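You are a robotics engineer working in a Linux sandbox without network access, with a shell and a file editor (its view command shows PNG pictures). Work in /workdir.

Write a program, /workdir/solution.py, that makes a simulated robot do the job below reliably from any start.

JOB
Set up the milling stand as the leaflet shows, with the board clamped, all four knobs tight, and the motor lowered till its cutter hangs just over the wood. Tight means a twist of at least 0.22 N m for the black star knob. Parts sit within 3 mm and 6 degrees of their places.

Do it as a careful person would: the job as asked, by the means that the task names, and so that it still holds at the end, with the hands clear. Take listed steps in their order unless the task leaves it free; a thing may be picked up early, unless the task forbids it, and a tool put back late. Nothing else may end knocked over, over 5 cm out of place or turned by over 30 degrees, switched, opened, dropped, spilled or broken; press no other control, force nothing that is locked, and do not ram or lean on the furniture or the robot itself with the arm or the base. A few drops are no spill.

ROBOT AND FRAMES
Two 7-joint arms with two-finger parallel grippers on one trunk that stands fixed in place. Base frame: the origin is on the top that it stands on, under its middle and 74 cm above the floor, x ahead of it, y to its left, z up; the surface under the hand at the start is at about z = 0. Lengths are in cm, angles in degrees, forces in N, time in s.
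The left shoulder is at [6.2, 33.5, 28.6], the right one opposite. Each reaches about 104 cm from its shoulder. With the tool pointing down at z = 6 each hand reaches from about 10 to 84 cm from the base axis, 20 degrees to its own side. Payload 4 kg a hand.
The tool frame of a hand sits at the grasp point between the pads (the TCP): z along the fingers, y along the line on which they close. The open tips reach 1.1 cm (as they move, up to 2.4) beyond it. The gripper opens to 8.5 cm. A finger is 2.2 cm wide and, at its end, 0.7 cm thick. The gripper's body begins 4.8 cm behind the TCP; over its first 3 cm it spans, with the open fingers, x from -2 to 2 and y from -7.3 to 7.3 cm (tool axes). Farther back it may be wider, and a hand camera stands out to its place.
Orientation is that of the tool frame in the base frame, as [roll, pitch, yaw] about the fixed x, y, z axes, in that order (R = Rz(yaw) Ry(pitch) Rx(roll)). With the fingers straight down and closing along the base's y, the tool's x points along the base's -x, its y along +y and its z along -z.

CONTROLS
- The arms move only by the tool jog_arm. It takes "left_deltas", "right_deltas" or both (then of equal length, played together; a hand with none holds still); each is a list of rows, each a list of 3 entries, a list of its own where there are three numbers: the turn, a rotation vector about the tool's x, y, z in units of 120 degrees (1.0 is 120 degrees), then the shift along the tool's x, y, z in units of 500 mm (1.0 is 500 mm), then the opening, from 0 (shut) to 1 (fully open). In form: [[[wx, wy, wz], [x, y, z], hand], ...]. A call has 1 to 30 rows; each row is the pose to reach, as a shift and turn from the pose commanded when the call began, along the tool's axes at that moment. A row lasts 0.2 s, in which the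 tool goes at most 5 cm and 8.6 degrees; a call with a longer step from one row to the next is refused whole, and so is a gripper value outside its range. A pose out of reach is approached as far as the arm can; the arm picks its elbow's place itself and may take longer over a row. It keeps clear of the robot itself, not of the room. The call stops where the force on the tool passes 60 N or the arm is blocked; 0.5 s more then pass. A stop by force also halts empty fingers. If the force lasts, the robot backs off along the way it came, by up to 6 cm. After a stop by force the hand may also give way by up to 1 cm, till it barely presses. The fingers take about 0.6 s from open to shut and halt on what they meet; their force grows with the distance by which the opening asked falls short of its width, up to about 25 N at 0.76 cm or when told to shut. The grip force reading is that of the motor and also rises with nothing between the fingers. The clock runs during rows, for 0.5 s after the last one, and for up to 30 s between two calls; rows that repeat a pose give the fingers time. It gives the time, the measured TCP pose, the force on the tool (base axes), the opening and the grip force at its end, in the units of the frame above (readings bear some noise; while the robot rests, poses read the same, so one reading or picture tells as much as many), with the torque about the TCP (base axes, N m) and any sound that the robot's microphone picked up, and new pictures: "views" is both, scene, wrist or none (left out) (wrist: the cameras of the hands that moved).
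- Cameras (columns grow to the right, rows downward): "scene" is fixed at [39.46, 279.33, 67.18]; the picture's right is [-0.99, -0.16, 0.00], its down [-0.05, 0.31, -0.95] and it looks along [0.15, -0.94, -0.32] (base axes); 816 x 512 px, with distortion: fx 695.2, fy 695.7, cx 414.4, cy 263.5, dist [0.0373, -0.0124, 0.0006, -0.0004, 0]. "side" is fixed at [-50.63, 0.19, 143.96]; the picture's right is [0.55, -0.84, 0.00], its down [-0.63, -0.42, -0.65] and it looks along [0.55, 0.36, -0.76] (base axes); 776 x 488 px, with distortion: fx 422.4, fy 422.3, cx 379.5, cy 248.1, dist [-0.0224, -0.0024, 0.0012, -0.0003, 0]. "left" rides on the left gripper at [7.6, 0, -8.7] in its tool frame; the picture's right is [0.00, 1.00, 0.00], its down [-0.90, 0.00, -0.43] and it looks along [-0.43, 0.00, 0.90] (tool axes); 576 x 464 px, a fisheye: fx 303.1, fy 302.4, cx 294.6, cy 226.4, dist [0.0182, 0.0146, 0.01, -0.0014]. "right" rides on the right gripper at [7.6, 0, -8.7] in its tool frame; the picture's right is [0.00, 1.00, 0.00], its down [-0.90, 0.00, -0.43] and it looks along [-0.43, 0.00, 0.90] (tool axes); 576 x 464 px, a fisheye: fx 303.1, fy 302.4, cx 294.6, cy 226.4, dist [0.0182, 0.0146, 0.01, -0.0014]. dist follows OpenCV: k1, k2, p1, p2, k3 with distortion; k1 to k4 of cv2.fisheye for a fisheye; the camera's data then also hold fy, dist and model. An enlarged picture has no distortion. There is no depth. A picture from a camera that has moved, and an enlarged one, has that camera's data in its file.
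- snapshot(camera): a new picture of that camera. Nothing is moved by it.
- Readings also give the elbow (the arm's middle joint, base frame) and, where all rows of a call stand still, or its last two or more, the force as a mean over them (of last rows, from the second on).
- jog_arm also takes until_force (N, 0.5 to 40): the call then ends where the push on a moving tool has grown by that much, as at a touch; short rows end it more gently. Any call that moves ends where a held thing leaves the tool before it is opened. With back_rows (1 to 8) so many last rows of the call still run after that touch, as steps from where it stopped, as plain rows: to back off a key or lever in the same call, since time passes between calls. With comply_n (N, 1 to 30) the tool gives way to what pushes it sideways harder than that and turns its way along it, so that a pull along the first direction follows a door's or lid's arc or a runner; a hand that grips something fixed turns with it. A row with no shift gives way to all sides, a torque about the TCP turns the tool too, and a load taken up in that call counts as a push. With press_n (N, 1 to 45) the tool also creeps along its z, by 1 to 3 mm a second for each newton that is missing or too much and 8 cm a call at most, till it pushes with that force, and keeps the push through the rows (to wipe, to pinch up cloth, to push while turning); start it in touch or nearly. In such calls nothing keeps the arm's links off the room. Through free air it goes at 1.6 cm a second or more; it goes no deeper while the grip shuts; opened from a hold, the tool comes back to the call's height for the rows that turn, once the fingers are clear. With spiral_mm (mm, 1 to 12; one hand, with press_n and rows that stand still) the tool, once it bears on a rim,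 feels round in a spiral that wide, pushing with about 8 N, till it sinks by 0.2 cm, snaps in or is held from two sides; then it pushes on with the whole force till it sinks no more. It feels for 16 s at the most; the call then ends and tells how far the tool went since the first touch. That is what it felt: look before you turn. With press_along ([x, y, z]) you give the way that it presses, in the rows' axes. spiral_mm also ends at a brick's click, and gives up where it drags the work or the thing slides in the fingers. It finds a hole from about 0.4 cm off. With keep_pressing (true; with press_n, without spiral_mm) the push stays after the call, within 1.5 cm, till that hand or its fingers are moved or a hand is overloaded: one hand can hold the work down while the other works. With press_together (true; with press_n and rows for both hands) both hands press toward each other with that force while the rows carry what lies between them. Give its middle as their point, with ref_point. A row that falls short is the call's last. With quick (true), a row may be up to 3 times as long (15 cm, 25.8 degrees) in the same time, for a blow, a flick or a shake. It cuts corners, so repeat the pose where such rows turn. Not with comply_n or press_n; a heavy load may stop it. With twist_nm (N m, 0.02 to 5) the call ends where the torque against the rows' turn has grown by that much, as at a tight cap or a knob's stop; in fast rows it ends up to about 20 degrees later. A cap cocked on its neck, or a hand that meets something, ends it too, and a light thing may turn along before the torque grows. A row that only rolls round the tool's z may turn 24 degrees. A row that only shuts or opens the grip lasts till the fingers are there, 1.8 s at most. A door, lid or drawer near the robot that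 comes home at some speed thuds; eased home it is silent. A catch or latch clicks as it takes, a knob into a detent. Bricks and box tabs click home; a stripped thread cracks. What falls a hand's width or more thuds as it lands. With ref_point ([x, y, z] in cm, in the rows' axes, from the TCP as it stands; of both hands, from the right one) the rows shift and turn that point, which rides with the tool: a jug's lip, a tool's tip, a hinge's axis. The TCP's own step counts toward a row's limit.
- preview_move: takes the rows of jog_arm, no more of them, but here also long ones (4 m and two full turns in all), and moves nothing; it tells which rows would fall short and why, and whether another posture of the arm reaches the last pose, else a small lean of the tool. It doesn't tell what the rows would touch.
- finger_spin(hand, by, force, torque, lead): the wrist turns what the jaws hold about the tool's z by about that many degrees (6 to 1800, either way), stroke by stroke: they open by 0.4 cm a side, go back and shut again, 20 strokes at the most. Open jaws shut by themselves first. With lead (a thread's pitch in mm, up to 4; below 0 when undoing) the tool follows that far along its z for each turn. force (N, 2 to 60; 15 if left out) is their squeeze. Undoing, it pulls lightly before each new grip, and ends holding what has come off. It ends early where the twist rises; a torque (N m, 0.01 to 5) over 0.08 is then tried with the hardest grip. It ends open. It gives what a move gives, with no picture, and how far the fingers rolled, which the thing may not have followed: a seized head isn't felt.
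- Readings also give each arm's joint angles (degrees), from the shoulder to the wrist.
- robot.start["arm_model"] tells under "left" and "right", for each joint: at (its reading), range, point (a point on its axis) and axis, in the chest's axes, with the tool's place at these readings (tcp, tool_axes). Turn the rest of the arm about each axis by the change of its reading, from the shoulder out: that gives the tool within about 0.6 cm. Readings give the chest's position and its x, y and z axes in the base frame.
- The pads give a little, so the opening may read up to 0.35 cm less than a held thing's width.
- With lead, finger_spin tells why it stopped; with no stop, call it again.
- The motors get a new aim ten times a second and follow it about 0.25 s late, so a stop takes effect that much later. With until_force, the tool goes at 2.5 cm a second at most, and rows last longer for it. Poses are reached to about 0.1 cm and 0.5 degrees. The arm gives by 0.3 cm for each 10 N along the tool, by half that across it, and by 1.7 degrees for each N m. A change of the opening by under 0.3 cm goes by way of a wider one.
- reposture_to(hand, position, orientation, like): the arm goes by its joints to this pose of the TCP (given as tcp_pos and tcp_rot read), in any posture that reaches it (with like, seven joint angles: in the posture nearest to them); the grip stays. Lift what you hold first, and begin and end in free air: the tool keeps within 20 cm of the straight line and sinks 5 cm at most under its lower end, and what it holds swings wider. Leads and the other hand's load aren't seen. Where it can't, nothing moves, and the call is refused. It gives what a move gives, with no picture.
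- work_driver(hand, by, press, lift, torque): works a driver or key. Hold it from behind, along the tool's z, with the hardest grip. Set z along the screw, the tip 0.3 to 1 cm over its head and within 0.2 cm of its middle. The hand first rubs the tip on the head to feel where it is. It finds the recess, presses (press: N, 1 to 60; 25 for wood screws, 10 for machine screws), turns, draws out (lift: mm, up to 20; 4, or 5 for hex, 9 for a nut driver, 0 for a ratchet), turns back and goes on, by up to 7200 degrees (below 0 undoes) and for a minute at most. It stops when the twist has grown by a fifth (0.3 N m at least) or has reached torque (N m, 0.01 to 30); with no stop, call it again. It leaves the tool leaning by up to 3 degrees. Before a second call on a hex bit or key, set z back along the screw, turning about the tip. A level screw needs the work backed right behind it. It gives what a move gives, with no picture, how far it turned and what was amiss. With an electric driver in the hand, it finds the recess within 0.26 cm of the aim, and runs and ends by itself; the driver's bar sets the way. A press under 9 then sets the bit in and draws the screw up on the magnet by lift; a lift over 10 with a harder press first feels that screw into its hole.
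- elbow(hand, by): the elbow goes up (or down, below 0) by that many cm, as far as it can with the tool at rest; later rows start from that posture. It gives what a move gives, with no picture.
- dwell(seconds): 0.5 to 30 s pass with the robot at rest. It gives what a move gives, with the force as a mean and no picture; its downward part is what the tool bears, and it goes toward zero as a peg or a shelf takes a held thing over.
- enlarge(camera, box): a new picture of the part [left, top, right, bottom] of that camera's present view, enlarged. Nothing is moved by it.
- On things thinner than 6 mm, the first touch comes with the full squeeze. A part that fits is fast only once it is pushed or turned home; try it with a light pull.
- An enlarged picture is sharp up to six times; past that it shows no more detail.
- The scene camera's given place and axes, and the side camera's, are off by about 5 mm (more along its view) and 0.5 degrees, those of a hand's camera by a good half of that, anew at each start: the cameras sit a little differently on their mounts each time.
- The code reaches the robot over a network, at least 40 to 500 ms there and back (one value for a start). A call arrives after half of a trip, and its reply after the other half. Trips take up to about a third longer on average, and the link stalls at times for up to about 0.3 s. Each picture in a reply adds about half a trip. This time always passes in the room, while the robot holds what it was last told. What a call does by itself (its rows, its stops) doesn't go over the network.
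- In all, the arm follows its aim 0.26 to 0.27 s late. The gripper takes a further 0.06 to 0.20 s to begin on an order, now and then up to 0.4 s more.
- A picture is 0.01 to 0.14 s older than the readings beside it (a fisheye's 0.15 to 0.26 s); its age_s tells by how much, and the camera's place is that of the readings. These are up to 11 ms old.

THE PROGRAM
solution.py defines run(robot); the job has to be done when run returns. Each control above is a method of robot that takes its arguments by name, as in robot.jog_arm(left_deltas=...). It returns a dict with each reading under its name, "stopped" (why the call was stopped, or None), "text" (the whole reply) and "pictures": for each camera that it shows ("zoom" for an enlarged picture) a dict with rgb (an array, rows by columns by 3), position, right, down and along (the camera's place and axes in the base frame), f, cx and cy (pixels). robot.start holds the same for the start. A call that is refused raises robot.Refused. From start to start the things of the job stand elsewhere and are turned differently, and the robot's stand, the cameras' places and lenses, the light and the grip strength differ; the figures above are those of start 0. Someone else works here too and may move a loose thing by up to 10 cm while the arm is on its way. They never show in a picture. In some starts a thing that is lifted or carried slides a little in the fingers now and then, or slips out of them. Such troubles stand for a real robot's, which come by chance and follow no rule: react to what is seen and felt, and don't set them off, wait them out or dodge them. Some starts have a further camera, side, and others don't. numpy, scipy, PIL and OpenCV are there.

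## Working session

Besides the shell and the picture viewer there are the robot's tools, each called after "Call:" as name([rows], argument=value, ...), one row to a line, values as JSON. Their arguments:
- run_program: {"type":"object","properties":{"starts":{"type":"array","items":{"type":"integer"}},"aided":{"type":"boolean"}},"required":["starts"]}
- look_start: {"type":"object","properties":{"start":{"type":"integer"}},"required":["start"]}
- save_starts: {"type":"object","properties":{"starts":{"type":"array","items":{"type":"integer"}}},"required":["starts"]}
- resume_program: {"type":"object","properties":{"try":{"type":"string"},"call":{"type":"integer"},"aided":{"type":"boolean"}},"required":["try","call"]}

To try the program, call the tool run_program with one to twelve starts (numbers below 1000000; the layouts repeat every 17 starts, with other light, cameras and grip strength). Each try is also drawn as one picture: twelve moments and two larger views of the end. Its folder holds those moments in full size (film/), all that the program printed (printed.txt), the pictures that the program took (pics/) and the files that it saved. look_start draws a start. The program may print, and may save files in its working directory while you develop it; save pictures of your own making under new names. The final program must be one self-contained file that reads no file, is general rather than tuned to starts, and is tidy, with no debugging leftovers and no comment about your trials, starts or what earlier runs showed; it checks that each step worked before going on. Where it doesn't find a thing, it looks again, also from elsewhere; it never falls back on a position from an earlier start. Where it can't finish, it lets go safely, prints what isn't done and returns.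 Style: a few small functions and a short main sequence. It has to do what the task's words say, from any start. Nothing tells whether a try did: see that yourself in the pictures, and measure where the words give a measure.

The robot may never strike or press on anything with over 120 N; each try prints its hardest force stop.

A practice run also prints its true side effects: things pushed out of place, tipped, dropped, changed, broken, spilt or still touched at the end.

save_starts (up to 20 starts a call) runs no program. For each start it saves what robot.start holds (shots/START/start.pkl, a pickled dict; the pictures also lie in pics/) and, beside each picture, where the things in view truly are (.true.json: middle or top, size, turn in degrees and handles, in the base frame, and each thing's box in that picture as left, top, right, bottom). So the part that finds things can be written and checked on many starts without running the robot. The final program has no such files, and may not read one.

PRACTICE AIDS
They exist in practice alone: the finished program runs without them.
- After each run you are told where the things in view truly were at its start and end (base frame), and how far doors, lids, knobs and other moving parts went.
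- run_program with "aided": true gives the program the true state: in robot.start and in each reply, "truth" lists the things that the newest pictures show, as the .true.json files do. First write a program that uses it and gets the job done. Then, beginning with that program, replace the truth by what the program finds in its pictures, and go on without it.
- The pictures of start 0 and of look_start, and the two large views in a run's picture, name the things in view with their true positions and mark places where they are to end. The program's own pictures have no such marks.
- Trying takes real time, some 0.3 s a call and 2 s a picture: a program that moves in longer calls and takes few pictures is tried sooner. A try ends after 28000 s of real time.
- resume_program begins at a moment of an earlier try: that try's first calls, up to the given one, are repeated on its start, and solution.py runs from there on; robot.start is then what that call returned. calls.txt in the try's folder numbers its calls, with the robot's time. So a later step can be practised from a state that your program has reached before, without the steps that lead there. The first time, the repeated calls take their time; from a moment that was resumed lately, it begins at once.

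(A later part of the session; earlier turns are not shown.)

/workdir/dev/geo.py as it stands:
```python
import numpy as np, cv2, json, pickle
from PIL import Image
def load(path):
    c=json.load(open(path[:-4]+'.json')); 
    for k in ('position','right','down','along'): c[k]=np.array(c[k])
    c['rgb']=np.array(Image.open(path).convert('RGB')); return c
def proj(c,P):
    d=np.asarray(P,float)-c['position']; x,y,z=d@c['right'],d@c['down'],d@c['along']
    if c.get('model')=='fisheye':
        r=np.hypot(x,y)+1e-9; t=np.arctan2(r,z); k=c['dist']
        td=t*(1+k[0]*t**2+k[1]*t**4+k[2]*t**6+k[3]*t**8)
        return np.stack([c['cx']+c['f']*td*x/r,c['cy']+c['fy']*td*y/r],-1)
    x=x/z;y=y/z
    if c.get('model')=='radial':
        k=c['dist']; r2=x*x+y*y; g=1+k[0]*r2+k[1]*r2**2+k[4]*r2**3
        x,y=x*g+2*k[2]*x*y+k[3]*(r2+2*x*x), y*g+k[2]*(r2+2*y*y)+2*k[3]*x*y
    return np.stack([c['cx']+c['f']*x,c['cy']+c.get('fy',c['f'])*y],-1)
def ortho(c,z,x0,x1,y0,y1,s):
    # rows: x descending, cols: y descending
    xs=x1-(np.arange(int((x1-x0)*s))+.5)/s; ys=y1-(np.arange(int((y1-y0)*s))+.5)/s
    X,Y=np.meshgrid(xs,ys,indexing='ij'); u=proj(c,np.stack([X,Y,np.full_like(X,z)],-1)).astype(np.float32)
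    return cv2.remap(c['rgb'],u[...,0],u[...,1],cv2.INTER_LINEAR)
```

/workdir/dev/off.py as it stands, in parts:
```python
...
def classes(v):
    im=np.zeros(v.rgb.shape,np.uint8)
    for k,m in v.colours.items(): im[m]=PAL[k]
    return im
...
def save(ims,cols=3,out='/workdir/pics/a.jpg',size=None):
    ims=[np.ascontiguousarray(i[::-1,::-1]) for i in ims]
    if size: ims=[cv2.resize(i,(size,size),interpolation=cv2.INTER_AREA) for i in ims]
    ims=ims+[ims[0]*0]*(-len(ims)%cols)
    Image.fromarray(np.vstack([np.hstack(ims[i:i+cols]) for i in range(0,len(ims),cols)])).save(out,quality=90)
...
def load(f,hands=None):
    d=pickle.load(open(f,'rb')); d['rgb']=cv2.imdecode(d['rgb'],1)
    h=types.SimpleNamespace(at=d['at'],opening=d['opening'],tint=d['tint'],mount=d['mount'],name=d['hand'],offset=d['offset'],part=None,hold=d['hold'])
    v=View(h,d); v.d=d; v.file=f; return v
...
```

```bash
cd /workdir/dev; cat src/5_bench.py src/6_plan.py src/7_task.py src/9_main.py
```

```text
# ---------------------------------------------------------------- knowing the bench

# Where to look from: a spot in the plate's frame and the turn of the wrist.
LOOKOUTS = [((x, side * y, 0), side * heading) for side in (1, -1)
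            for x, y, heading in ((12, 36, 0), (-8, 36, 0), (6, 38, 140))]
MORE_LOOKOUTS = [((x, side * y, 0), side * heading) for side in (1, -1)
                 for x, y, heading in ((0, 10, 0), (-14, 18, 90), (-12, 44, -90), (20, 46, -90), (-22, 8, -90))]


class Bench:
    """The two hands and all that is known of the things in front of them."""

    def __init__(self, robot):
        self.hands = [Hand(robot, 'left', 1), Hand(robot, 'right', -1)]
        self.table, self.plate = Thing(TABLE, pose(30 * X), True), Thing(PLATE, None, True)
        self.unseen, self.last_spot, self.tried = Thing(UNSEEN, np.eye(4), True), None, []
        self.things = [self.table, self.plate, self.unseen, Thing(TRUNK, np.eye(4), True), Thing(SHELF, pose(80 * X), True)]
        self.things += [Thing(ARM_BASE, pose(hand.shoulder * (1, 1, 0)), True) for hand in self.hands]
        self.things += [Thing(kind) for kind in (LEAFLET, PALE, DARK, RACK, BLOCK, BRIDGE, MOTOR)]
        self.things += [Thing(kind) for kind in [STRAP, SLEEVE] * 2 + [PEG, KNOB] * 4 + [POST] * 2]

    def known(self, but=None):
        return [thing for thing in self.things if thing.pose is not None and thing is not but]

    def visible(self, but=None):
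        return [thing for thing in self.known(but) if thing.kind.colours]

    def loose(self):
        return [thing for thing in self.known() if not thing.fixed]

    def missing(self):
        return [thing for thing in self.things if thing.pose is None]

    def bring(self, hand, T):
        """Takes a hand to T, with the other one out of its way."""
        relief = Relief(self.known())
        self.hands[hand is self.hands[0]].park(relief)
        hand.travel(T, relief)

    def view_of(self, spot, heading, height=27, hands=None):
        """Looks down at a spot, with the wrist turned by about heading."""
        relief, hands = Relief(self.known()), hands or self.hands
        aside = np.vstack([np.zeros(3), ring(5, 0, corners=8), ring(10, 0, corners=8), ring(16, 5, corners=8), 8 * Z])
        tools = product(pose(np.r_[spot[:2], height] + aside), turned(Z, np.arange(0, 360, 20)), pose(-3 * X), DOWN)
        costs = np.where(relief.clearance(apply(tools, gripper(OPEN)), 1.2) > 2.5, np.repeat(norm(aside, axis=1), 18), np.inf)
        costs = np.array([costs / 2 + hand.strain(tools) + ((hand.joints(tools)[:, 6] - heading) / 25) ** 2
                          + 2 * hand.parked for hand in hands])
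        if np.isinf(costs.min()):
            raise Mishap('a place cannot be seen')
        which, best = np.unravel_index(costs.argmin(), costs.shape)
        self.bring(hands[which], tools[best])
        return hands[which].look()

    def lookouts(self, rows):
        return [(apply(self.plate.pose, np.array([spot]))[0], heading) for spot, heading in rows]


def find_plate(bench, views):
    for y in (5, 25, -20, None):
        match = search(PLATE, views, bench.visible(), False)
        if match.score > .6:
            bench.plate.pose = bench.table.pose = match.pose @ turned(Z, 180 * (match.pose[0, 0] < 0))
            bench.things.append(Thing(FITTINGS, bench.plate.pose, True))
            return
        if y is not None:
            views.append(bench.view_of((30, y), 0, 30))
    raise Mishap('the base plate is not to be seen')


def calibrate(bench, hand):
    """Finds how a hand's camera sits on its mount, and where this hand sees the plate."""
    views = [bench.view_of(bench.plate.middle(), heading, height, [hand]) for heading, height in ((-85, 29), (0, 20), (85, 24))]
    images = {view: view.evidence(PLATE, [bench.table]) for view in views}

    def plate(x):
        return bench.plate.pose @ pose((x[0], x[1], 0), x[2] * Z)

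    def as_seen(x, view):
        return view.nominal @ inv(pose(x[3:6], x[6:])) @ inv(view.nominal) @ plate(x)

    x = fit(PLATE, images, Relief([]), as_seen, (3, 3, 5, 1, 1, 1, 1.5, 1.5, 1.5), np.geomspace(2.5, .3, 8))
    hand.mount, hand.offset = pose(x[3:6], x[6:]), plate(x) @ inv(bench.plate.pose)
    return views


def check(bench, thing, views):
    """How well the views show a thing where it is thought to be, give or take a little."""
    known = bench.visible(thing)
    images = best_views({view: view.evidence(thing.kind, known) for view in views}, thing.middle(), 3)
    return align(thing.kind, thing.pose, images, Relief(known), (1, 1, 0, 0, 0, 8), (1.2, .8, .5, .3, .2))


def review(bench, things, views):
    """Updates the places of those things that the views show, and forgets those that are gone."""
    for thing in things:
        match = check(bench, thing, views)
        if match.shown:
            thing.pose = match.pose if match.score > .45 else None


def take_stock(bench, views, lookouts, tumbled):
    """Looks from one lookout after another until the places of all things are known."""
    for lookout in lookouts + [None]:
        review(bench, bench.loose(), views)
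        for thing in bench.missing():
            match = search(thing.kind, views, bench.visible(), tumbled and bool(thing.kind.sides))
            thing.pose = match.pose if match.score > .55 else None
        if not bench.missing():
            return
        if lookout:
            views.append(bench.view_of(*lookout))
    raise Mishap(f'the {bench.missing()[0].kind.name} is not to be seen')


def survey(bench):
    views = [hand.look() for hand in bench.hands]
    find_plate(bench, views)
    for hand, lookouts in zip(bench.hands[::-1], (LOOKOUTS[3:], LOOKOUTS[:3])):
        views += calibrate(bench, hand) + [bench.view_of(*lookout) for lookout in bench.lookouts(lookouts)]
    take_stock(bench, views, bench.lookouts(MORE_LOOKOUTS), False)
    bench.things.remove(bench.unseen)


def find_again(bench):
    """Looks for what is missing, first round the spot where it was lost."""
    spot = bench.last_spot
    lookouts = sorted(bench.lookouts(LOOKOUTS + MORE_LOOKOUTS), key=lambda lookout: norm(lookout[0] - spot))
    take_stock(bench, [bench.view_of(spot, heading, 22) for heading in (-60, 60)], lookouts, True)


# ---------------------------------------------------------------- planning

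Move = namedtuple('Move', 'cost thing hand grip like target to_seat')


def options(bench, thing, T):
    """What it costs each hand to hold a thing at T in each grip, and which of its likes that takes."""
    kind, relief = thing.kind, Relief(bench.known(thing) + [Thing(thing.kind, T)])
    grips, widths, grip_costs = map(np.array, zip(*kind.grips()))
    tools = product(T, kind.likes, grips)
    tilt, costs = 180 - lean(tools), np.full((2, len(tools)), np.inf)
    live = (tilt < 66) & (tools[:, 2, 3] > 1)
    for hand, row in zip(bench.hands, costs):
        row[live] = (hand.strain(tools[live]) + hand.strain(raised(tools[live], max(HOVER, kind.lead + 2))) / 2
                     + sum(6 * (norm(tools[live] - tool, axis=(1, 2)) < 1.3) for who, tool in bench.tried if who is hand))
    costs += (tilt / 20) ** 2 + np.resize(grip_costs, len(tools))
    for width in set(widths):
        tips = (fingertip(width) - fingertip(width + SLACK)) * Z
        fingers, wider = (dots(jaws(width + slack)[:2], .7) + tips for slack in (SLACK, SLACK + .8))
        for points, margin, height, penalty in ((fingers, .2, .15, np.inf), (gripper(width + SLACK) + tips, .2, .15, np.inf),
                                                (gripper(OPEN), .8, 1 - HOVER, np.inf), (wider, .2, .1, 2), (wider, .6, .1, 1)):
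            live = np.flatnonzero(np.isfinite(costs).any(0) & (np.resize(widths, len(tools)) == width))
            costs[:, live[relief.clearance(apply(tools[live], points), margin) < height]] += penalty
    costs = costs.reshape(2, len(kind.likes), len(grips))
    return costs.min(1), costs.argmin(1)


def resting_places(bench, thing, rests):
    """Poses on free spots of the table where a thing can be put down for a new grip."""
    kind, relief, places = thing.kind, Relief(bench.known(thing)), []
    spots = apply(bench.table.pose, np.mgrid[-16:25:2, -52:53:2, :1].reshape(3, -1).T)
    room = ndimage.distance_transform_edt(relief.map < .1)[cells(spots)] * CELL
    merit = np.minimum(room - kind.size / 2, 7) - abs(spots[:, 1]) / 20
    for _ in range(6):
        spot = spots[merit.argmax()]
        merit[norm(spots - spot, axis=1) < 12] = -np.inf
        places += [pose(spot, heading * Z) @ rest for rest in rests
                   for heading in range(0, 360 if lean(rest) % 180 else kind.every, 60)]
    return [T for T in places if relief.under(apply(T, kind.points()), 1.2).max() < .1]


def route(bench, thing, seat, places):
    """The first move of the cheapest way to the seat by way of the places, or without a seat to one of them."""
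    places, grips = [thing.pose] + [seat] * (seat is not None) + places, thing.kind.grips()
    costs, likes = map(np.array, zip(*(options(bench, thing, T) for T in places)))
    if thing.kind is KNOB and seat is not None:
        costs[1, :, np.array([lean(grip.tool) < 179 for grip in grips])] = np.inf
    moves = costs[:, None] + costs
    totals = moves[0] + (0 if seat is None else dijkstra(moves.min((2, 3)), indices=1)[:, None, None])
    totals[0] = np.inf
    to, hand, grip = np.unravel_index(totals.argmin(), totals.shape)
    like, like_there = thing.kind.likes[likes[[0, to], hand, grip]]
    return Move(totals.min(), thing, bench.hands[hand], grips[grip], like, places[to] @ like_there, places[to] is seat)


def plan(bench, things, seat):
    """The next move toward filling a seat: straight there, to a place for a new grip, or of a part that is in the way."""
    kind = things[0].kind
    bridge = next(thing for thing in bench.things if thing.kind is BRIDGE)
    for rests in ([], kind.rests[kind.spigot:][:1], kind.rests[kind.spigot:]):
        moves = [route(bench, thing, seat, resting_places(bench, thing, rests) if rests else []) for thing in things]
        move = min(moves, key=lambda move: move.cost + min(norm(move.thing.middle() - bridge.middle()), 10))
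        if move.cost < np.inf:
            return move
    neighbours = [(norm(other.middle() - thing.middle()), other) for thing in things for other in bench.loose()
                  if other.kind.sides and other is not thing]
    for distance, other in sorted(neighbours, key=lambda row: row[0])[:3]:
        move = route(bench, other, None, resting_places(bench, other, other.kind.rests[other.kind.spigot:][:1]))
        if move.cost < np.inf and distance < 14:
            return move
    raise Mishap(f'no hand can take the {kind.name}')


# ---------------------------------------------------------------- the steps

def in_hand(bench, hand):
    """Where the camera sees the held part, in the tool frame."""
    view, kind, known = hand.look(), hand.part.kind, bench.visible()
    images = {view: view.evidence(kind, known)}
    match = align(kind, hand.at @ hand.hold, images, Relief(known), (.1, .1, 1, 3, 3, 5), (1, .7, .5, .3, .2), hand.at)
    return inv(hand.at) @ match.pose


def pick(bench, move):
    """Looks at a thing from close by, grips it and draws it up."""
    thing, hand, grip = move.thing, move.hand, move.grip
    planned, bench.last_spot = thing.pose, thing.middle()
    bench.tried.append((hand, thing.pose @ move.like @ grip.tool))
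    bench.bring(hand, raised(thing.pose @ move.like @ grip.tool, HOVER))
    review(bench, [other for other in bench.loose() if norm(other.middle() - thing.middle()) < 12], [hand.look()])
    if bench.missing() or norm((thing.pose - planned)[:3, 3]) > .6:
        bench.tried.pop()
        raise Mishap('something is not where it was')
    tool = thing.pose @ move.like @ grip.tool
    hand.move(raised(tool, HOVER), grip.width + SLACK, rest=1)
    if hand.move(raised(tool, 4), until_force=8) or hand.move(tool, until_force=6):
        raise Mishap('the fingers met something')
    error = (inv(hand.at) @ tool)[:3, 3]
    if norm(error) > .4:
        raise Mishap('the hand fell short')
    hand.move(opening=0, rest=3)
    if abs(hand.opening - grip.width + .15) > .6:
        raise Mishap(f'the fingers missed the {thing.kind.name}')
    hand.part, hand.width, hand.hold = thing, hand.opening, pose(error * (1, 0, 1)) @ inv(grip.tool)
    hand.taken_at, thing.pose = tool, None
    bench.tried.pop()
    hand.seen = in_hand(bench, hand)
    hand.move(raised(tool, min(thing.kind.lead, 2.5)), until_force=25)


def set_down(bench, hand, tool):
    """Lowers the held part until it bears, and lets go."""
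    thing = hand.part
    bench.bring(hand, raised(tool, min(thing.kind.lead, 6) + 1.5))
    hand.move(raised(tool, -.3), until_force=5)
    thing.pose = tool @ hand.hold
    hand.let_go()


def insert(bench, hand, seat):
    """Brings the held part over its seat and pushes it home, feeling for the way in."""
    kind = hand.part.kind
    bench.bring(hand, raised(seat @ inv(hand.hold), kind.lead + 1.6))
    slide = in_hand(bench, hand) @ inv(hand.seen)
    tool = seat @ inv(hand.hold)
    hand.move(raised(tool, -.3), until_force=5 if kind is KNOB else 8)
    feel = dict(comply_n=3) if kind in (PALE, DARK) else dict(spiral_mm=4)
    for _ in range(2):
        if hand.at[2, 3] - tool[2, 3] > .2:
            hand.move(rest=5, press_n=15, press_along=list(-hand.at[2, :3]), **feel)
    if hand.at[2, 3] - tool[2, 3] > .75:
        raise Mishap(f'the {kind.name} does not go in')


def tighten(hand):
    """Spins the held knob down its thread until it is tight."""
    knob, top, hand.part = hand.part, hand.at[2, 3], None
    for _ in range(6):
        reply = hand.robot.finger_spin(hand=hand.name, by=1800, lead=1.25, torque=.35, force=20)
        hand.read(reply)
        hand.aim, hand.asked = hand.at, hand.opening
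        sunk = top - hand.at[2, 3]
        if 'rose to the torque' in reply['text'] or sunk > 1.4:
            break
    knob.pose = raised(knob.pose, -sunk)
    return .4 < sunk < 1.4 and 'rose to the torque' in reply['text']


def tidy_up(bench):
    """After a mishap: puts back what is held, frees the hands and finds what is lost."""
    for hand in bench.hands:
        if hand.part:
            set_down(bench, hand, hand.taken_at)
        elif hand.asked < OPEN:
            bench.last_spot = hand.at[:3, 3]
            hand.let_go()
    if bench.missing():
        find_again(bench)


def seat_part(bench, move):
    """Puts the held part in, and looks whether it sits there."""
    thing, hand = move.thing, move.hand
    seat = hand.offset @ move.target
    insert(bench, hand, seat)
    thing.pose, bench.last_spot = seat, seat[:3, 3]
    tight = thing.kind is not KNOB or tighten(hand)
    hand.let_go()
    review(bench, [thing], [hand.look()])
    if not tight or thing.pose is None or norm((thing.pose - seat)[:2, 3]) > (.22 if thing.kind in (PALE, DARK) else .4):
        raise Mishap(f'the {thing.kind.name} does not sit right')
    thing.fixed = True


def install(bench, kind, seat):
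    """Does one step of the leaflet, and goes on from whatever happens on the way."""
    things, bench.tried = [thing for thing in bench.things if thing.kind is kind and not thing.fixed], []
    for _ in range(10):
        try:
            tidy_up(bench)
            move = plan(bench, things, seat)
            things = [move.thing] if move.thing.kind is kind else things
            pick(bench, move)
            if move.to_seat:
                return seat_part(bench, move)
            set_down(bench, move.hand, move.target @ inv(move.hand.hold))
        except (Mishap, bench.hands[0].robot.Refused) as trouble:
            print(f'{kind.name}: {trouble}')
    raise Mishap(f'the {kind.name} cannot be put in')


def run(robot):
    bench, steps = Bench(robot), list(STEPS)
    try:
        survey(bench)
        while steps:
            kind, seat = steps[0]
            install(bench, kind, bench.plate.pose @ seat)
            steps.pop(0)
    except (Mishap, robot.Refused) as trouble:
        print(f'Stopped: {trouble}. Not done:', ', '.join(kind.name for kind, _ in steps))
```

```bash
cd /workdir/dev; cat hook.py off.py
```

```text
# ================= development hook
import pickle, time, traceback
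LOG = open('log.txt', 'w')
def log(*a): print(*a, file=LOG, flush=True)
STATE = dict(bench=None, n=0, truth=None, time=0)
def hd(T): return round(float(np.degrees(np.arctan2(T[1, 0], T[0, 0]))), 1)
def show(T): return 'None' if T is None else f'{T[:3, 3].round(2).tolist()} hd {hd(T)} lean {lean(T):.1f}'
class Spy:
    def __init__(s, r): s.r, s.start, s.Refused = r, r.start, r.Refused
    def __getattr__(s, name):
        def call(**kw):
            STATE['n'] += 1
            try: o = getattr(s.r, name)(**kw)
            except s.r.Refused as e:
                log(STATE['n'], name, 'REFUSED', e, {k: np.round(v, 1).tolist() for k, v in kw.items() if k in ('position', 'like', 'orientation')}); raise
            if 'truth' in o: STATE['truth'] = o['truth']
            n = kw.get('hand') or ('left' if 'left_deltas' in kw else 'right')
            if 'time' in o and name != 'enlarge':
                STATE['time'] = o['time']
                extra = [l for l in o['text'].split('\n') if not l.startswith(('left', 'right', 'chest', 'time'))]
                opts = {k: v for k, v in kw.items() if k not in ('hand', 'views', 'position', 'orientation', 'like', 'left_deltas', 'right_deltas')}
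                log(STATE['n'], f"{o['time']:.0f}s", n[0], name[:3], opts or '', o[n + '_tcp_pos'], o[n + '_tcp_rot'], 'F', o[n + '_force'], 'M', o[n + '_moment'], 'w', o[n + '_opening'], [int(a) for a in o[n + '_joint angles']], *[e[:230] for e in extra])
            return o
        return call
_view = View.__init__
def _init(self, hand, picture):
    _view(self, hand, picture)
    b = STATE['bench']; self.number = STATE['n']
    d = dict(picture, rgb=cv2.imencode('.png', picture['rgb'])[1], at=hand.at, opening=hand.opening, tint=hand.tint, mount=hand.mount, offset=hand.offset, hand=hand.name, truth=STATE['truth'],
             hold=hand.hold if hand.part else None, held=hand.part.kind.name if hand.part else None, things=[(t.kind.name, t.pose, t.fixed) for t in b.things])
    pickle.dump(d, open(f'v{self.number:03d}.pkl', 'wb')); log(self.number, 'view', hand.name, 'f', picture['f'])
View.__init__ = _init
_bench = Bench.__init__
def _binit(self, robot): STATE['bench'] = self; _bench(self, robot)
Bench.__init__ = _binit
_mis = Mishap.__init__
Mishap.__init__ = lambda self, *a: (log('!! MISHAP', *a), _mis(self, *a))[1]
def _wrap(name, fmt):
    if name not in globals(): return
    f = globals()[name]
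    def g(*a, **k):
        t = time.time(); r = f(*a, **k); log('#', name, fmt(r, *a), f'({time.time() - t:.1f}s)'); return r
    globals()[name] = g
def near_truth(kind, T):
    if T is None or not STATE['truth']: return ''
    m = apply(T, kind.middle[None])[0]
    c = [t for t in STATE['truth'] if t['name'].endswith(kind.name)]
    if not c: return ''
    t = min(c, key=lambda t: norm(t['centre'] - m))
    return f"err {(m - t['centre']).round(2).tolist()} true yaw {t['yaw']} tilt {t['tilt']}" if norm(t['centre'] - m) < 3 else ''
_wrap('search', lambda r, kind, *a: f'{kind.name} {r.score:.2f} {show(r.pose)} {near_truth(kind, r.pose)}')
_wrap('check', lambda r, b, t, *a: f'{t.kind.name} {r.score:.2f} {r.shown} {show(r.pose)} moved {(r.pose - t.pose)[:2, 3].round(2)} {near_truth(t.kind, r.pose)}')
_wrap('calibrate', lambda r, b, h: f'{h.name} {show(h.offset @ b.plate.pose)} mount {h.mount[:3, 3].round(2)} {Rotation.from_matrix(h.mount[:3, :3]).as_rotvec(degrees=True).round(2)}')
def plan_txt(m):
    tool = m.thing.pose @ m.like @ m.grip.tool
    return f"{m.thing.kind.name} {m.hand.name} cost {m.cost:.1f} tilt {180 - lean(tool):.0f} at {tool[:3, 3].round(1)} grip {m.grip.tool[:3, 3].round(1)} w {m.grip.width} to {'seat' if m.to_seat else show(m.target)}"
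_wrap('plan', lambda r, *a: plan_txt(r))
def hand_txt(r, b, h):
    k = h.part.kind; d = r @ inv(h.hold); m = apply(h.hold, k.middle[None])
    return f"{k.name} seen-hold {(h.at[:3, :3] @ (apply(d, m) - m)[0]).round(2)} rot(tool) {Rotation.from_matrix(d[:3, :3]).as_rotvec(degrees=True).round(1)} | hold {near_truth(k, h.at @ h.hold)} hd {hd(h.at @ h.hold)}"
_wrap('in_hand', hand_txt)
_install = install
def install(b, kind, seat):
    log(f"==== {kind.name} -> {show(seat)}"); _install(b, kind, seat)
_run = run
def run(robot):
    t = time.time()
    try: _run(Spy(robot))
    except Exception: log(traceback.format_exc()); print(traceback.format_exc()[-400:])
    print('wall', round(time.time() - t), 'cpu', round(time.process_time()))
import sys,glob,types,time,pickle,json
sys.path.insert(0,'/workdir/dev')
import geo
from PIL import Image
src=''.join(open(f).read() for f in sorted(glob.glob('/workdir/dev/src/*.py')))
open('/workdir/dev/sol.py','w').write(src)
from sol import *
import sol
def tcp(o,n): return pose(o[n+'_tcp_pos'],Rotation.from_euler('xyz',o[n+'_tcp_rot'],degrees=True).as_rotvec(degrees=True))
def undist(c,f=300):
    v,u=np.mgrid[:576,:576]; P=c['position']+((u-288)/f)[...,None]*c['right']+((v-288)/f)[...,None]*c['down']+c['along']
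    m=(geo.proj(c,P)-.5).astype(np.float32); d=dict(c,f=f,cx=288.5,cy=288.5); d['rgb']=cv2.remap(c['rgb'],m,None,cv2.INTER_CUBIC); return d
def tint(rgb):
    c=chroma(cv2.GaussianBlur(rgb,(0,0),2)); return np.median(c[(c.sum(-1)<-.17)&(c[...,0]<-.04)],0)-COLOURS['table']
def fake(pic,at,opening,t=None,mount=np.eye(4)):
    h=types.SimpleNamespace(at=at,opening=opening,tint=tint(pic['rgb']) if t is None else t,mount=mount); return View(h,pic)
PAL=dict(table=(0,90,0),grey=(200,200,200),paper=(255,255,170),pale=(220,170,80),dark=(120,60,30),orange=(255,120,0),red=(255,0,0),blue=(0,0,255),black=(0,0,0))
def classes(v):
    im=np.zeros(v.rgb.shape,np.uint8)
    for k,m in v.colours.items(): im[m]=PAL[k]
    return im
def overlay(v,things,im=None,jaw=True):
    im=v.rgb.astype(np.uint8) if im is None else im
    if jaw:
        c,_=cv2.findContours(v.cover(v.jaws,.12).astype(np.uint8),cv2.RETR_LIST,cv2.CHAIN_APPROX_NONE); cv2.drawContours(im,c,-1,(0,255,255),1)
    for t in things:
        if t.pose is None: continue
        T=inv(v.camera())@t.pose
        if apply(T,np.vstack(t.kind.solids))[:,2].min()<1: continue
        for u in v.project(apply(T,outline(v,t.kind,T)[0])): cv2.circle(im,tuple(int(a*16) for a in u),10,(255,0,255),-1,cv2.LINE_AA,4)
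    return im
def save(ims,cols=3,out='/workdir/pics/a.jpg',size=None):
    ims=[np.ascontiguousarray(i[::-1,::-1]) for i in ims]
    if size: ims=[cv2.resize(i,(size,size),interpolation=cv2.INTER_AREA) for i in ims]
    ims=ims+[ims[0]*0]*(-len(ims)%cols)
    Image.fromarray(np.vstack([np.hstack(ims[i:i+cols]) for i in range(0,len(ims),cols)])).save(out,quality=90)
def start_view(s,n):
    st=pickle.load(open(f'/workdir/shots/{s}/start.pkl','rb'))
    return fake(undist(geo.load(f'/workdir/shots/{s}/pics/000_{n}.png')),tcp(st,n),8.5)
def head(T): return np.degrees(np.arctan2(T[1,0],T[0,0]))
def load(f,hands=None):
    d=pickle.load(open(f,'rb')); d['rgb']=cv2.imdecode(d['rgb'],1)
    h=types.SimpleNamespace(at=d['at'],opening=d['opening'],tint=d['tint'],mount=d['mount'],name=d['hand'],offset=d['offset'],part=None,hold=d['hold'])
    v=View(h,d); v.d=d; v.file=f; return v
def load_run(dirn):
    vs=[load(f) for f in sorted(glob.glob(dirn+'/v*.pkl'))]
    last={v.hand.name:v for v in vs}
    for v in vs: v.hand.mount=last[v.hand.name].d['mount']
    return vs
def truths(vs):
    out=[]
    for v in vs:
        for t in v.d['truth'] or []:
            if not any(o['name']==t['name'] and norm(np.subtract(o['centre'],t['centre']))<1 for o in out): out.append(t)
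    return out
def terr(thing,tr):
    c=[t for t in tr if t['name'].endswith(thing.kind.name)]
    if not c or thing.pose is None: return None
    m=thing.middle(); t=min(c,key=lambda t:norm(t['centre']-m))
    if norm(t['centre']-m)>3: return None
    e=thing.kind.every if thing.kind.every>15 else 1e-9
    return (m-t['centre']).round(2), round((head(thing.pose)-t['yaw']+e/2)%e-e/2,1)
def bench_of(s,vs):
    import t2
    b=Bench(t2.Mock(s%17)); b.plate.pose=[p for n,p,f in vs[-1].d['things'] if n=='base plate'][0]
    b.table.pose=b.plate.pose; b.things.append(Thing(FITTINGS,b.plate.pose,True))
    if b.unseen in b.things: b.things.remove(b.unseen)
    return b
KINDS={k.name:k for k in vars(sol).values() if isinstance(k,Kind)}
def debug_panels(kind,T,views,known,size=240,n=3):
    th=Thing(kind,T); ims=best_views({v:v.evidence(kind,known) for v in views},th.middle(),n); rel=Relief(known); out=[]
    for v,im in ims.items():
        u=v.pixels(th.middle()[None])[0]; r=max(kind.size*.8*v.focal/norm(v.camera()[:3,3]-th.middle()),25); k=size/2/r
        M=np.array([[k,0,size/2-k*u[0]],[0,k,size/2-k*u[1]]])
        a=cv2.warpAffine(v.rgb,M,(size,size)).clip(0,255).astype(np.uint8); e=cv2.warpAffine(np.nan_to_num(im[...,3],nan=-2),M,(size,size),flags=0,borderValue=-2)
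        e=np.array([(0,0,90),(0,0,0),(110,110,110),(255,255,255)],np.uint8)[(e+2).astype(int)]
        f,votes=edges(v,im,kind,T,.5,rel); Tc=inv(v.camera())@T
        for p in v.project(apply(Tc,outline(v,kind,Tc)[0])):
            for q in(a,e): cv2.circle(q,tuple((M@np.r_[p,1]).round().astype(int).tolist()),1,(255,0,255),-1)
        for p in f[:,5:7]: cv2.circle(a,tuple((M@np.r_[p,1]).round().astype(int).tolist()),1,(0,255,0),-1)
        cv2.putText(a,f'{votes[:,0].sum():.0f}/{votes[:,1].sum():.0f}',(3,15),0,.5,(255,255,0)); out+=[a,e]
    return np.hstack(out+[out[0]*0]*(2*n-len(out)))
def things_of(rows): return [Thing(KINDS[n],p,f) for n,p,f in rows if p is not None and n in KINDS]
def tpose(kind,t): return pose(t['centre'],t['yaw']*Z)@pose(-kind.middle)
```

```bash
cd /workdir; ls runs/013_start17 | head -100 | tr '\n' ' '; echo; grep -n "MISHAP\|====" runs/013_start17/log.txt | cut -c1-120 | head -60; grep -n "MISHAP\|REFUSED" runs/013_start7/log.txt | cut -c1-300
```

```text
calls.txt film film.png log.txt pics printed.txt solution.py v001.pkl v002.pkl v005.pkl v007.pkl v009.pkl v011.pkl v013.pkl v015.pkl v019.pkl v021.pkl v023.pkl v027.pkl v029.pkl v031.pkl v033.pkl v038.pkl v043.pkl v048.pkl v050.pkl v052.pkl v056.pkl v061.pkl v066.pkl v071.pkl v075.pkl v080.pkl v085.pkl v090.pkl v092.pkl v094.pkl v098.pkl v103.pkl v108.pkl v113.pkl v117.pkl v122.pkl v127.pkl v132.pkl v134.pkl v136.pkl v140.pkl v145.pkl v150.pkl v155.pkl v159.pkl v164.pkl v169.pkl v174.pkl v176.pkl v178.pkl v181.pkl v186.pkl v191.pkl v196.pkl v199.pkl v204.pkl v209.pkl v214.pkl v217.pkl v222.pkl v227.pkl v232.pkl v235.pkl v240.pkl v245.pkl v250.pkl v252.pkl v257.pkl v262.pkl v267.pkl v271.pkl v276.pkl v281.pkl v286.pkl v288.pkl v293.pkl v298.pkl v303.pkl v307.pkl v312.pkl v315.pkl v321.pkl v324.pkl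 v329.pkl v333.pkl v341.pkl v343.pkl v348.pkl v353.pkl v362.pkl v365.pkl v370.pkl v374.pkl 
56:==== stop peg -> [34.5, 15.01, 2.0] hd -0.2 lean 0.0
86:!! MISHAP the stop peg does not sit right
136:==== stop peg -> [27.1, 15.04, 2.0] hd -0.2 lean 0.0
166:!! MISHAP the stop peg does not sit right
215:==== stop peg -> [34.54, 25.01, 2.0] hd -0.2 lean 0.0
246:!! MISHAP the stop peg does not sit right
294:==== stop peg -> [27.14, 25.04, 2.0] hd -0.2 lean 0.0
322:!! MISHAP the stop peg does not sit right
368:==== packing board -> [30.82, 20.03, 2.0] hd -90.2 lean 0.0
393:!! MISHAP the packing board does not sit right
417:==== hardwood board -> [30.82, 20.03, 3.8] hd -90.2 lean 0.0
441:==== heel post -> [30.75, 4.23, 2.0] hd -0.2 lean 0.0
467:==== heel post -> [30.88, 35.83, 2.0] hd -0.2 lean 0.0
494:==== strap clamp -> [30.77, 7.83, 5.8] hd -90.2 lean 0.0
519:==== strap clamp -> [30.87, 32.23, 5.8] hd 89.8 lean 0.0
543:==== star knob -> [30.77, 7.83, 7.75] hd -0.2 lean 0.0
571:==== star knob -> [30.87, 32.23, 7.75] hd -0.2 lean 0.0
599:==== depth sleeve -> [21.66, 27.78, 2.0] hd -0.2 lean 0.0
624:==== depth sleeve -> [39.97, 12.28, 2.0] hd -0.2 lean 0.0
648:==== motor bridge -> [30.82, 20.03, 9.8] hd -40.2 lean 0.0
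673:==== star knob -> [21.66, 27.78, 12.35] hd -0.2 lean 0.0
700:==== star knob -> [39.97, 12.28, 12.35] hd -0.2 lean 0.0
744:==== milling motor -> [30.82, 20.03, 11.4] hd -0.2 lean 0.0
272:!! MISHAP the heel post does not go in
449:!! MISHAP the depth sleeve slipped out of the fingers
478:324 reposture_to REFUSED it found no way there; nothing moved {'position': [40.4, -26.6, 20.4], 'like': [29.2, 39.6, -0.0, 87.1, 21.1, 93.8, -155.9], 'orientation': [-180.0, -45.0, -120.3]}
```

```bash
cd /workdir; sed -n 56,135p runs/013_start17/log.txt | cut -c1-230
```

```text
==== stop peg -> [34.5, 15.01, 2.0] hd -0.2 lean 0.0
# plan stop peg left cost 3.4 tilt 0 at [50.2 50.5  5.3] grip [0.  0.  2.9] w 1.8 to seat (2.7s)
32 121s l rep  [50.19, 50.51, 13.35] [-179.7, -0.1, 40.7] F [-0.1, 0.4, 0.6] M [0.0, -0.01, 0.01] w 8.51 [-20, 33, 1, 95, 0, 51, -18]
33 view left f 237.7
# check rack 0.79 True [47.87, 50.74, 0.0] hd 84.9 lean 0.0 moved [-0.19  0.08]  (0.0s)
# check strap clamp 0.98 True [47.07, 62.25, 0.0] hd -7.4 lean 0.0 moved [-0.3   0.04] err [-0.14, 0.12, 0.0] true yaw -8.0 tilt 0 (0.0s)
# check stop peg 1.00 True [50.24, 50.58, 2.4] hd 26.2 lean 0.0 moved [0.  0.1] err [0.04, 0.18, -0.05] true yaw -95.0 tilt 0 (0.0s)
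# check stop peg 1.00 True [45.23, 46.36, 2.4] hd 15.9 lean 0.0 moved [ 0.02 -0.  ] err [0.03, 0.06, -0.05] true yaw -95.0 tilt 0 (0.0s)
# check stop peg 1.00 True [45.64, 50.93, 2.4] hd -34.9 lean 0.0 moved [-0.03 -0.  ] err [0.04, 0.03, -0.05] true yaw -95.0 tilt 0 (0.1s)
# check stop peg 1.00 True [49.81, 45.95, 2.4] hd 22.0 lean 0.0 moved [0.   0.03] err [0.01, 0.05, -0.05] true yaw -95.0 tilt 0 (0.0s)
# check heel post 0.59 False [45.98, 55.51, 2.4] hd -12.4 lean 0.0 moved [-0.13  0.04] err [-0.02, 0.11, -0.0] true yaw -95.0 tilt 0 (0.1s)
# check heel post 0.43 False [50.58, 55.11, 2.4] hd -8.7 lean 0.0 moved [-0.14  0.07] err [-0.02, 0.11, -0.0] true yaw -95.0 tilt 0 (0.1s)
34 123s l jog  [50.26, 50.57, 13.33] [-179.7, -0.1, 41.2] F [0.1, -0.1, -1.0] M [-0.04, 0.0, -0.02] w 3.17 [-20, 33, 1, 95, 0, 51, -18]
35 126s l jog {'until_force': 8} [50.23, 50.59, 9.38] [-179.7, 0.0, 41.2] F [0.2, 1.1, -0.3] M [0.0, -0.01, 0.01] w 3.17 [-20, 36, 1, 97, -1, 45, -18]
36 128s l jog {'until_force': 6} [50.32, 50.55, 5.37] [-179.7, -0.1, 41.2] F [-0.4, -0.7, -0.1] M [0.0, 0.0, -0.02] w 3.17 [-20, 40, 1, 99, -1, 40, -18]
37 129s l jog  [50.28, 50.59, 5.35] [179.8, -0.2, 41.2] F [-0.2, -1.0, -0.3] M [0.02, -0.02, -0.04] w 1.78 [-21, 40, 1, 99, -1, 39, -17]
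38 view left f 237.7
# in_hand stop peg seen-hold [-0.02  0.    0.07] rot(tool) [-0.5 -0.5  0.1] | hold err [0.06, 0.06, -0.07] true yaw -95.0 tilt 0 hd -138.8 (2.2s)
39 131s l jog {'until_force': 25} [50.29, 50.63, 6.78] [179.8, -0.2, 41.2] F [0.0, 0.1, -0.9] M [0.01, 0.02, -0.02] w 1.78 [-21, 39, 1, 99, -1, 41, -17]
40 132s l jog  [50.17, 50.55, 14.8] [179.8, -0.1, 41.2] F [0.6, 0.4, -1.4] M [0.01, 0.0, 0.01] w 1.78 [-20, 31, 1, 94, -1, 53, -18]
41 135s l rep  [34.23, 15.03, 14.73] [179.9, -0.1, -30.4] F [0.2, -0.1, -0.6] M [0.0, -0.03, -0.01] w 1.78 [31, 16, 0, 120, 0, 42, -1]
42 136s l jog  [34.18, 15.07, 7.97] [179.9, -0.1, -30.3] F [-0.1, 0.7, 0.8] M [-0.01, -0.01, -0.02] w 1.78 [31, 25, 0, 125, 0, 28, -2]
43 view left f 237.7
# in_hand stop peg seen-hold [ 0.12  0.02 -1.43] rot(tool) [-0.   6.  -0.1] | hold err [0.14, -0.11, -0.05] true yaw -167.0 tilt 0 hd 149.7 (2.4s)
44 139s l jog {'until_force': 8} [34.31, 14.97, 4.91] [179.8, -0.3, -30.3] F [0.0, -0.4, 0.3] M [-0.01, -0.01, -0.02] w 1.78 [31, 30, 0, 126, 0, 22, -2] stopped in row 2 (left hand): the force on the tool changed by as much as was
45 141s l jog  [34.25, 15.03, 4.93] [179.9, 0.2, -30.3] F [0.5, 0.6, -0.4] M [0.02, 0.03, -0.01] w 2.96 [31, 30, 0, 126, 0, 23, -2]
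46 142s l jog  [34.29, 15.2, 13.01] [179.9, -0.1, -30.4] F [0.5, 0.2, 0.3] M [-0.01, 0.04, 0.01] w 2.96 [31, 18, -1, 122, 0, 38, -1]
47 144s l jog  [34.3, 15.19, 12.96] [179.9, 0.0, -30.4] F [0.5, 0.2, 0.3] M [0.01, -0.04, 0.03] w 8.51 [31, 19, -1, 122, 0, 38, -1]
48 view left f 237.7
# check stop peg 0.33 True [34.35, 15.08, 2.0] hd 151.8 lean 0.0 moved [0.11 0.01] err [0.15, 0.08, -0.05] true yaw -167.0 tilt 0 (0.1s)
!! MISHAP the stop peg does not sit right
49 148s l rep  [31.38, 14.04, 22.04] [179.8, -0.2, 19.9] F [0.8, -0.1, 1.0] M [0.01, 0.01, -0.03] w 8.51 [37, 7, 0, 116, 0, 56, -56]
50 view left f 237.7
51 155s l rep  [33.68, 18.01, 21.94] [179.9, -0.1, -80.0] F [-0.4, 0.3, -0.3] M [0.04, 0.03, 0.02] w 8.51 [26, 7, -1, 116, 0, 56, 51]
52 view left f 237.7
# check leaflet 0.00 False [50.7, 20.76, -0.0] hd -0.5 lean 0.0 moved [0. 0.]  (0.1s)
# check packing board 0.97 True [36.07, 54.51, 0.0] hd 83.5 lean 0.0 moved [0.11 0.01] err [0.27, 0.11, 0.0] true yaw -96.0 tilt 0 (0.1s)
# check hardwood board 0.86 True [19.01, 47.83, 0.0] hd -128.9 lean 0.0 moved [ 0.21 -0.13] err [0.31, 0.03, -0.0] true yaw -129.0 tilt 0 (0.1s)
# check rack 0.45 False [48.27, 50.58, 0.0] hd 83.7 lean 0.0 moved [ 0.4  -0.15]  (0.1s)
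# check motor block 0.99 True [49.81, -6.57, 0.0] hd -0.6 lean 0.0 moved [-0.13  0.03]  (0.1s)
# check motor bridge 0.99 False [40.48, -21.7, 0.0] hd 90.5 lean 0.0 moved [-0.14 -1.11] err [-0.12, -1.2, 0.0] true yaw -89.0 tilt 0 (0.1s)
# check milling motor 0.01 False [50.06, -6.63, 6.8] hd -21.8 lean 0.0 moved [0.17 0.  ] err [0.16, -0.13, -0.05] true yaw -90.0 tilt 0 (0.2s)
# check strap clamp 0.00 False [49.85, 68.36, 0.0] hd -19.7 lean 0.0 moved [0. 0.] err [0.19, 0.03, 0.0] true yaw -20.0 tilt 0 (0.1s)
# check depth sleeve 0.97 True [33.6, -21.8, 0.0] hd 12.1 lean 0.0 moved [-0.18  0.05] err [-0.2, 0.0, 0.0] true yaw -107.0 tilt 0 (0.1s)
# check strap clamp 0.00 False [47.07, 62.25, 0.0] hd -7.4 lean 0.0 moved [0. 0.] err [-0.14, 0.12, 0.0] true yaw -8.0 tilt 0 (0.1s)
# check depth sleeve 0.99 True [28.6, -30.76, 0.0] hd 21.7 lean 0.0 moved [-0.2   0.06] err [-0.3, 0.04, 0.0] true yaw -95.0 tilt 0 (0.1s)
# check star knob 0.73 False [24.74, -13.8, 0.0] hd -14.1 lean 0.0 moved [-0.08  0.18]  (0.1s)
# check stop peg 0.00 False [45.23, 46.36, 2.4] hd 15.9 lean 0.0 moved [0. 0.] err [0.03, 0.06, -0.05] true yaw -95.0 tilt 0 (0.1s)
# check star knob 0.77 True [18.72, -4.37, 0.0] hd 0.8 lean 0.0 moved [0.08 0.1 ] err [0.02, 0.13, 0.03] true yaw 121.0 tilt 0 (0.1s)
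# check stop peg 0.03 False [45.51, 51.14, 2.4] hd -34.9 lean 0.0 moved [-0.13  0.22] err [-0.09, 0.24, -0.05] true yaw -95.0 tilt 0 (0.1s)
# check star knob 0.69 True [26.42, -5.68, 0.0] hd 35.8 lean 0.0 moved [-0.12 -0.04]  (0.1s)
# check stop peg 0.00 False [49.81, 45.95, 2.4] hd 22.0 lean 0.0 moved [0. 0.] err [0.01, 0.05, -0.05] true yaw -95.0 tilt 0 (0.1s)
# check star knob 0.70 True [10.0, 3.33, 0.0] hd -30.4 lean 0.0 moved [0.24 0.33] err [0.1, 0.23, 0.03] true yaw 90.0 tilt 0 (0.3s)
# check heel post 0.00 False [46.11, 55.46, 2.4] hd -10.4 lean 0.0 moved [0. 0.] err [0.11, 0.06, -0.0] true yaw -95.0 tilt 0 (0.2s)
# check heel post 0.00 False [50.73, 55.04, 2.4] hd -8.5 lean 0.0 moved [0. 0.] err [0.13, 0.04, -0.0] true yaw -95.0 tilt 0 (0.2s)
# search stop peg 0.61 [34.27, 15.1, 2.0] hd 18.8 lean 0.0 err [0.07, 0.1, -0.05] true yaw -167.0 tilt 0 (2.1s)
# plan stop peg right cost 3.2 tilt 0 at [34.3 15.1  4.9] grip [0.  0.  2.9] w 1.8 to seat (0.5s)
53 164s l rep  [14.08, 63.27, 36.98] [-179.9, -0.3, 75.3] F [0.3, -0.3, 0.0] M [-0.01, -0.01, 0.03] w 8.51 [-42, -1, 32, 96, 0, 84, 0]
54 170s r rep  [34.23, 15.08, 15.95] [-179.9, -0.1, 33.7] F [0.1, -0.1, 0.0] M [-0.01, 0.04, 0.04] w 8.52 [59, 40, 0, 75, 0, 64, -25]
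55 171s r jog  [34.27, 15.07, 12.97] [-179.8, -0.1, 33.6] F [-0.3, 0.5, 0.3] M [0.02, 0.0, 0.0] w 8.52 [59, 42, 0, 77, 0, 59, -25]
56 view right f 237.7
# check stop peg 0.98 True [34.14, 15.12, 2.0] hd 19.2 lean 0.0 moved [-0.13  0.03] err [-0.06, 0.12, -0.05] true yaw -167.0 tilt 0 (0.1s)
57 173s r jog  [34.17, 15.11, 12.96] [-179.8, -0.1, 34.1] F [-0.1, -0.1, -0.5] M [0.04, -0.01, -0.01] w 3.16 [59, 42, 0, 77, 0, 59, -25]
58 175s r jog {'until_force': 8} [34.18, 15.09, 8.91] [-179.8, -0.1, 34.1] F [0.2, -0.9, -0.5] M [-0.02, 0.0, 0.02] w 3.16 [59, 45, 0, 79, 0, 54, -25]
59 177s r jog {'until_force': 6} [34.17, 15.07, 4.86] [-179.8, -0.1, 34.1] F [0.6, -0.8, -0.2] M [-0.02, 0.01, 0.02] w 3.16 [59, 49, 0, 81, 0, 49, -25]
60 179s r jog  [34.19, 15.04, 4.86] [-179.9, -0.1, 34.1] F [0.9, -0.5, 0.1] M [-0.02, -0.01, 0.0] w 1.81 [59, 48, 0, 81, 0, 49, -25]
61 view right f 237.7
# in_hand stop peg seen-hold [-0.01 -0.    0.02] rot(tool) [-0.7 -0.3  0.1] | hold err [-0.0, -0.05, -0.05] true yaw -167.0 tilt 1 hd -145.9 (2.4s)
62 181s r jog {'until_force': 25} [34.16, 15.06, 6.32] [-179.8, -0.1, 34.1] F [-0.3, 0.2, 0.7] M [0.02, 0.0, -0.02] w 1.81 [59, 47, 0, 81, 0, 51, -25]
63 182s r jog  [34.14, 15.05, 11.32] [-179.8, -0.1, 34.1] F [0.0, 0.0, -1.5] M [0.01, -0.02, 0.01] w 1.81 [58, 43, 0, 78, 0, 57, -25]
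64 183s r rep  [34.25, 15.04, 11.29] [-179.8, -0.1, 29.8] F [0.1, -0.5, 0.5] M [-0.03, -0.04, -0.03] w 1.81 [59, 43, 0, 78, 0, 57, -29]
65 184s r jog  [34.15, 14.91, 7.75] [-179.8, 0.0, 29.9] F [0.4, 0.1, 1.1] M [0.01, 0.03, -0.01] w 1.81 [59, 46, 0, 80, 0, 52, -29]
66 view right f 237.7
# in_hand stop peg seen-hold [-0.01 -0.03  0.02] rot(tool) [ 0.1 -1.7 -0.1] | hold err [-0.05, 0.02, -0.06] true yaw -171.0 tilt 1 hd -150.1 (2.3s)
67 186s r jog {'until_force': 8} [34.19, 14.99, 4.86] [-179.8, -0.1, 29.9] F [-0.1, 0.0, 0.9] M [0.04, 0.0, 0.02] w 1.81 [59, 48, 0, 81, 0, 49, -29] stopped in row 2 (right hand): the force on the tool changed by as much as was as
68 188s r jog  [34.19, 15.0, 4.86] [-179.8, -0.1, 29.9] F [-0.9, 0.2, 0.5] M [0.01, 0.02, 0.03] w 2.97 [59, 48, 0, 81, 0, 49, -29]
69 189s r jog  [34.2, 15.07, 12.86] [-179.8, -0.1, 29.9] F [-0.5, 0.3, -0.1] M [-0.03, 0.01, -0.02] w 2.97 [59, 42, 0, 77, 0, 59, -29]
70 191s r jog  [34.16, 15.04, 12.85] [-179.8, -0.1, 29.9] F [0.2, 0.6, -0.2] M [0.02, 0.0, 0.0] w 8.52 [59, 42, 0, 77, 0, 59, -29]
71 view right f 237.7
# check stop peg 0.95 True [34.24, 14.97, 2.0] hd -150.2 lean 0.0 moved [ 0.03 -0.03] err [0.04, -0.03, -0.05] true yaw -171.0 tilt 0 (0.1s)
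```

```bash
cd /workdir/dev; export OMP_NUM_THREADS=1 OPENBLAS_NUM_THREADS=1; cat > t12.py <<'E'
from off import *
ims=[]
for n in (38,43,48):
    v=load(f'/workdir/runs/013_start17/v{n:03d}.pkl'); ims+= [v.rgb.astype(np.uint8)]
for n in (38,43,48):
    v=load(f'/workdir/runs/013_start17/v{n:03d}.pkl'); ims+= [classes(v)]
save(ims,3,size=500)
print(v.hand.tint)
E
python3 t12.py
```

```text
[-0.01184303 -0.01018201]
```

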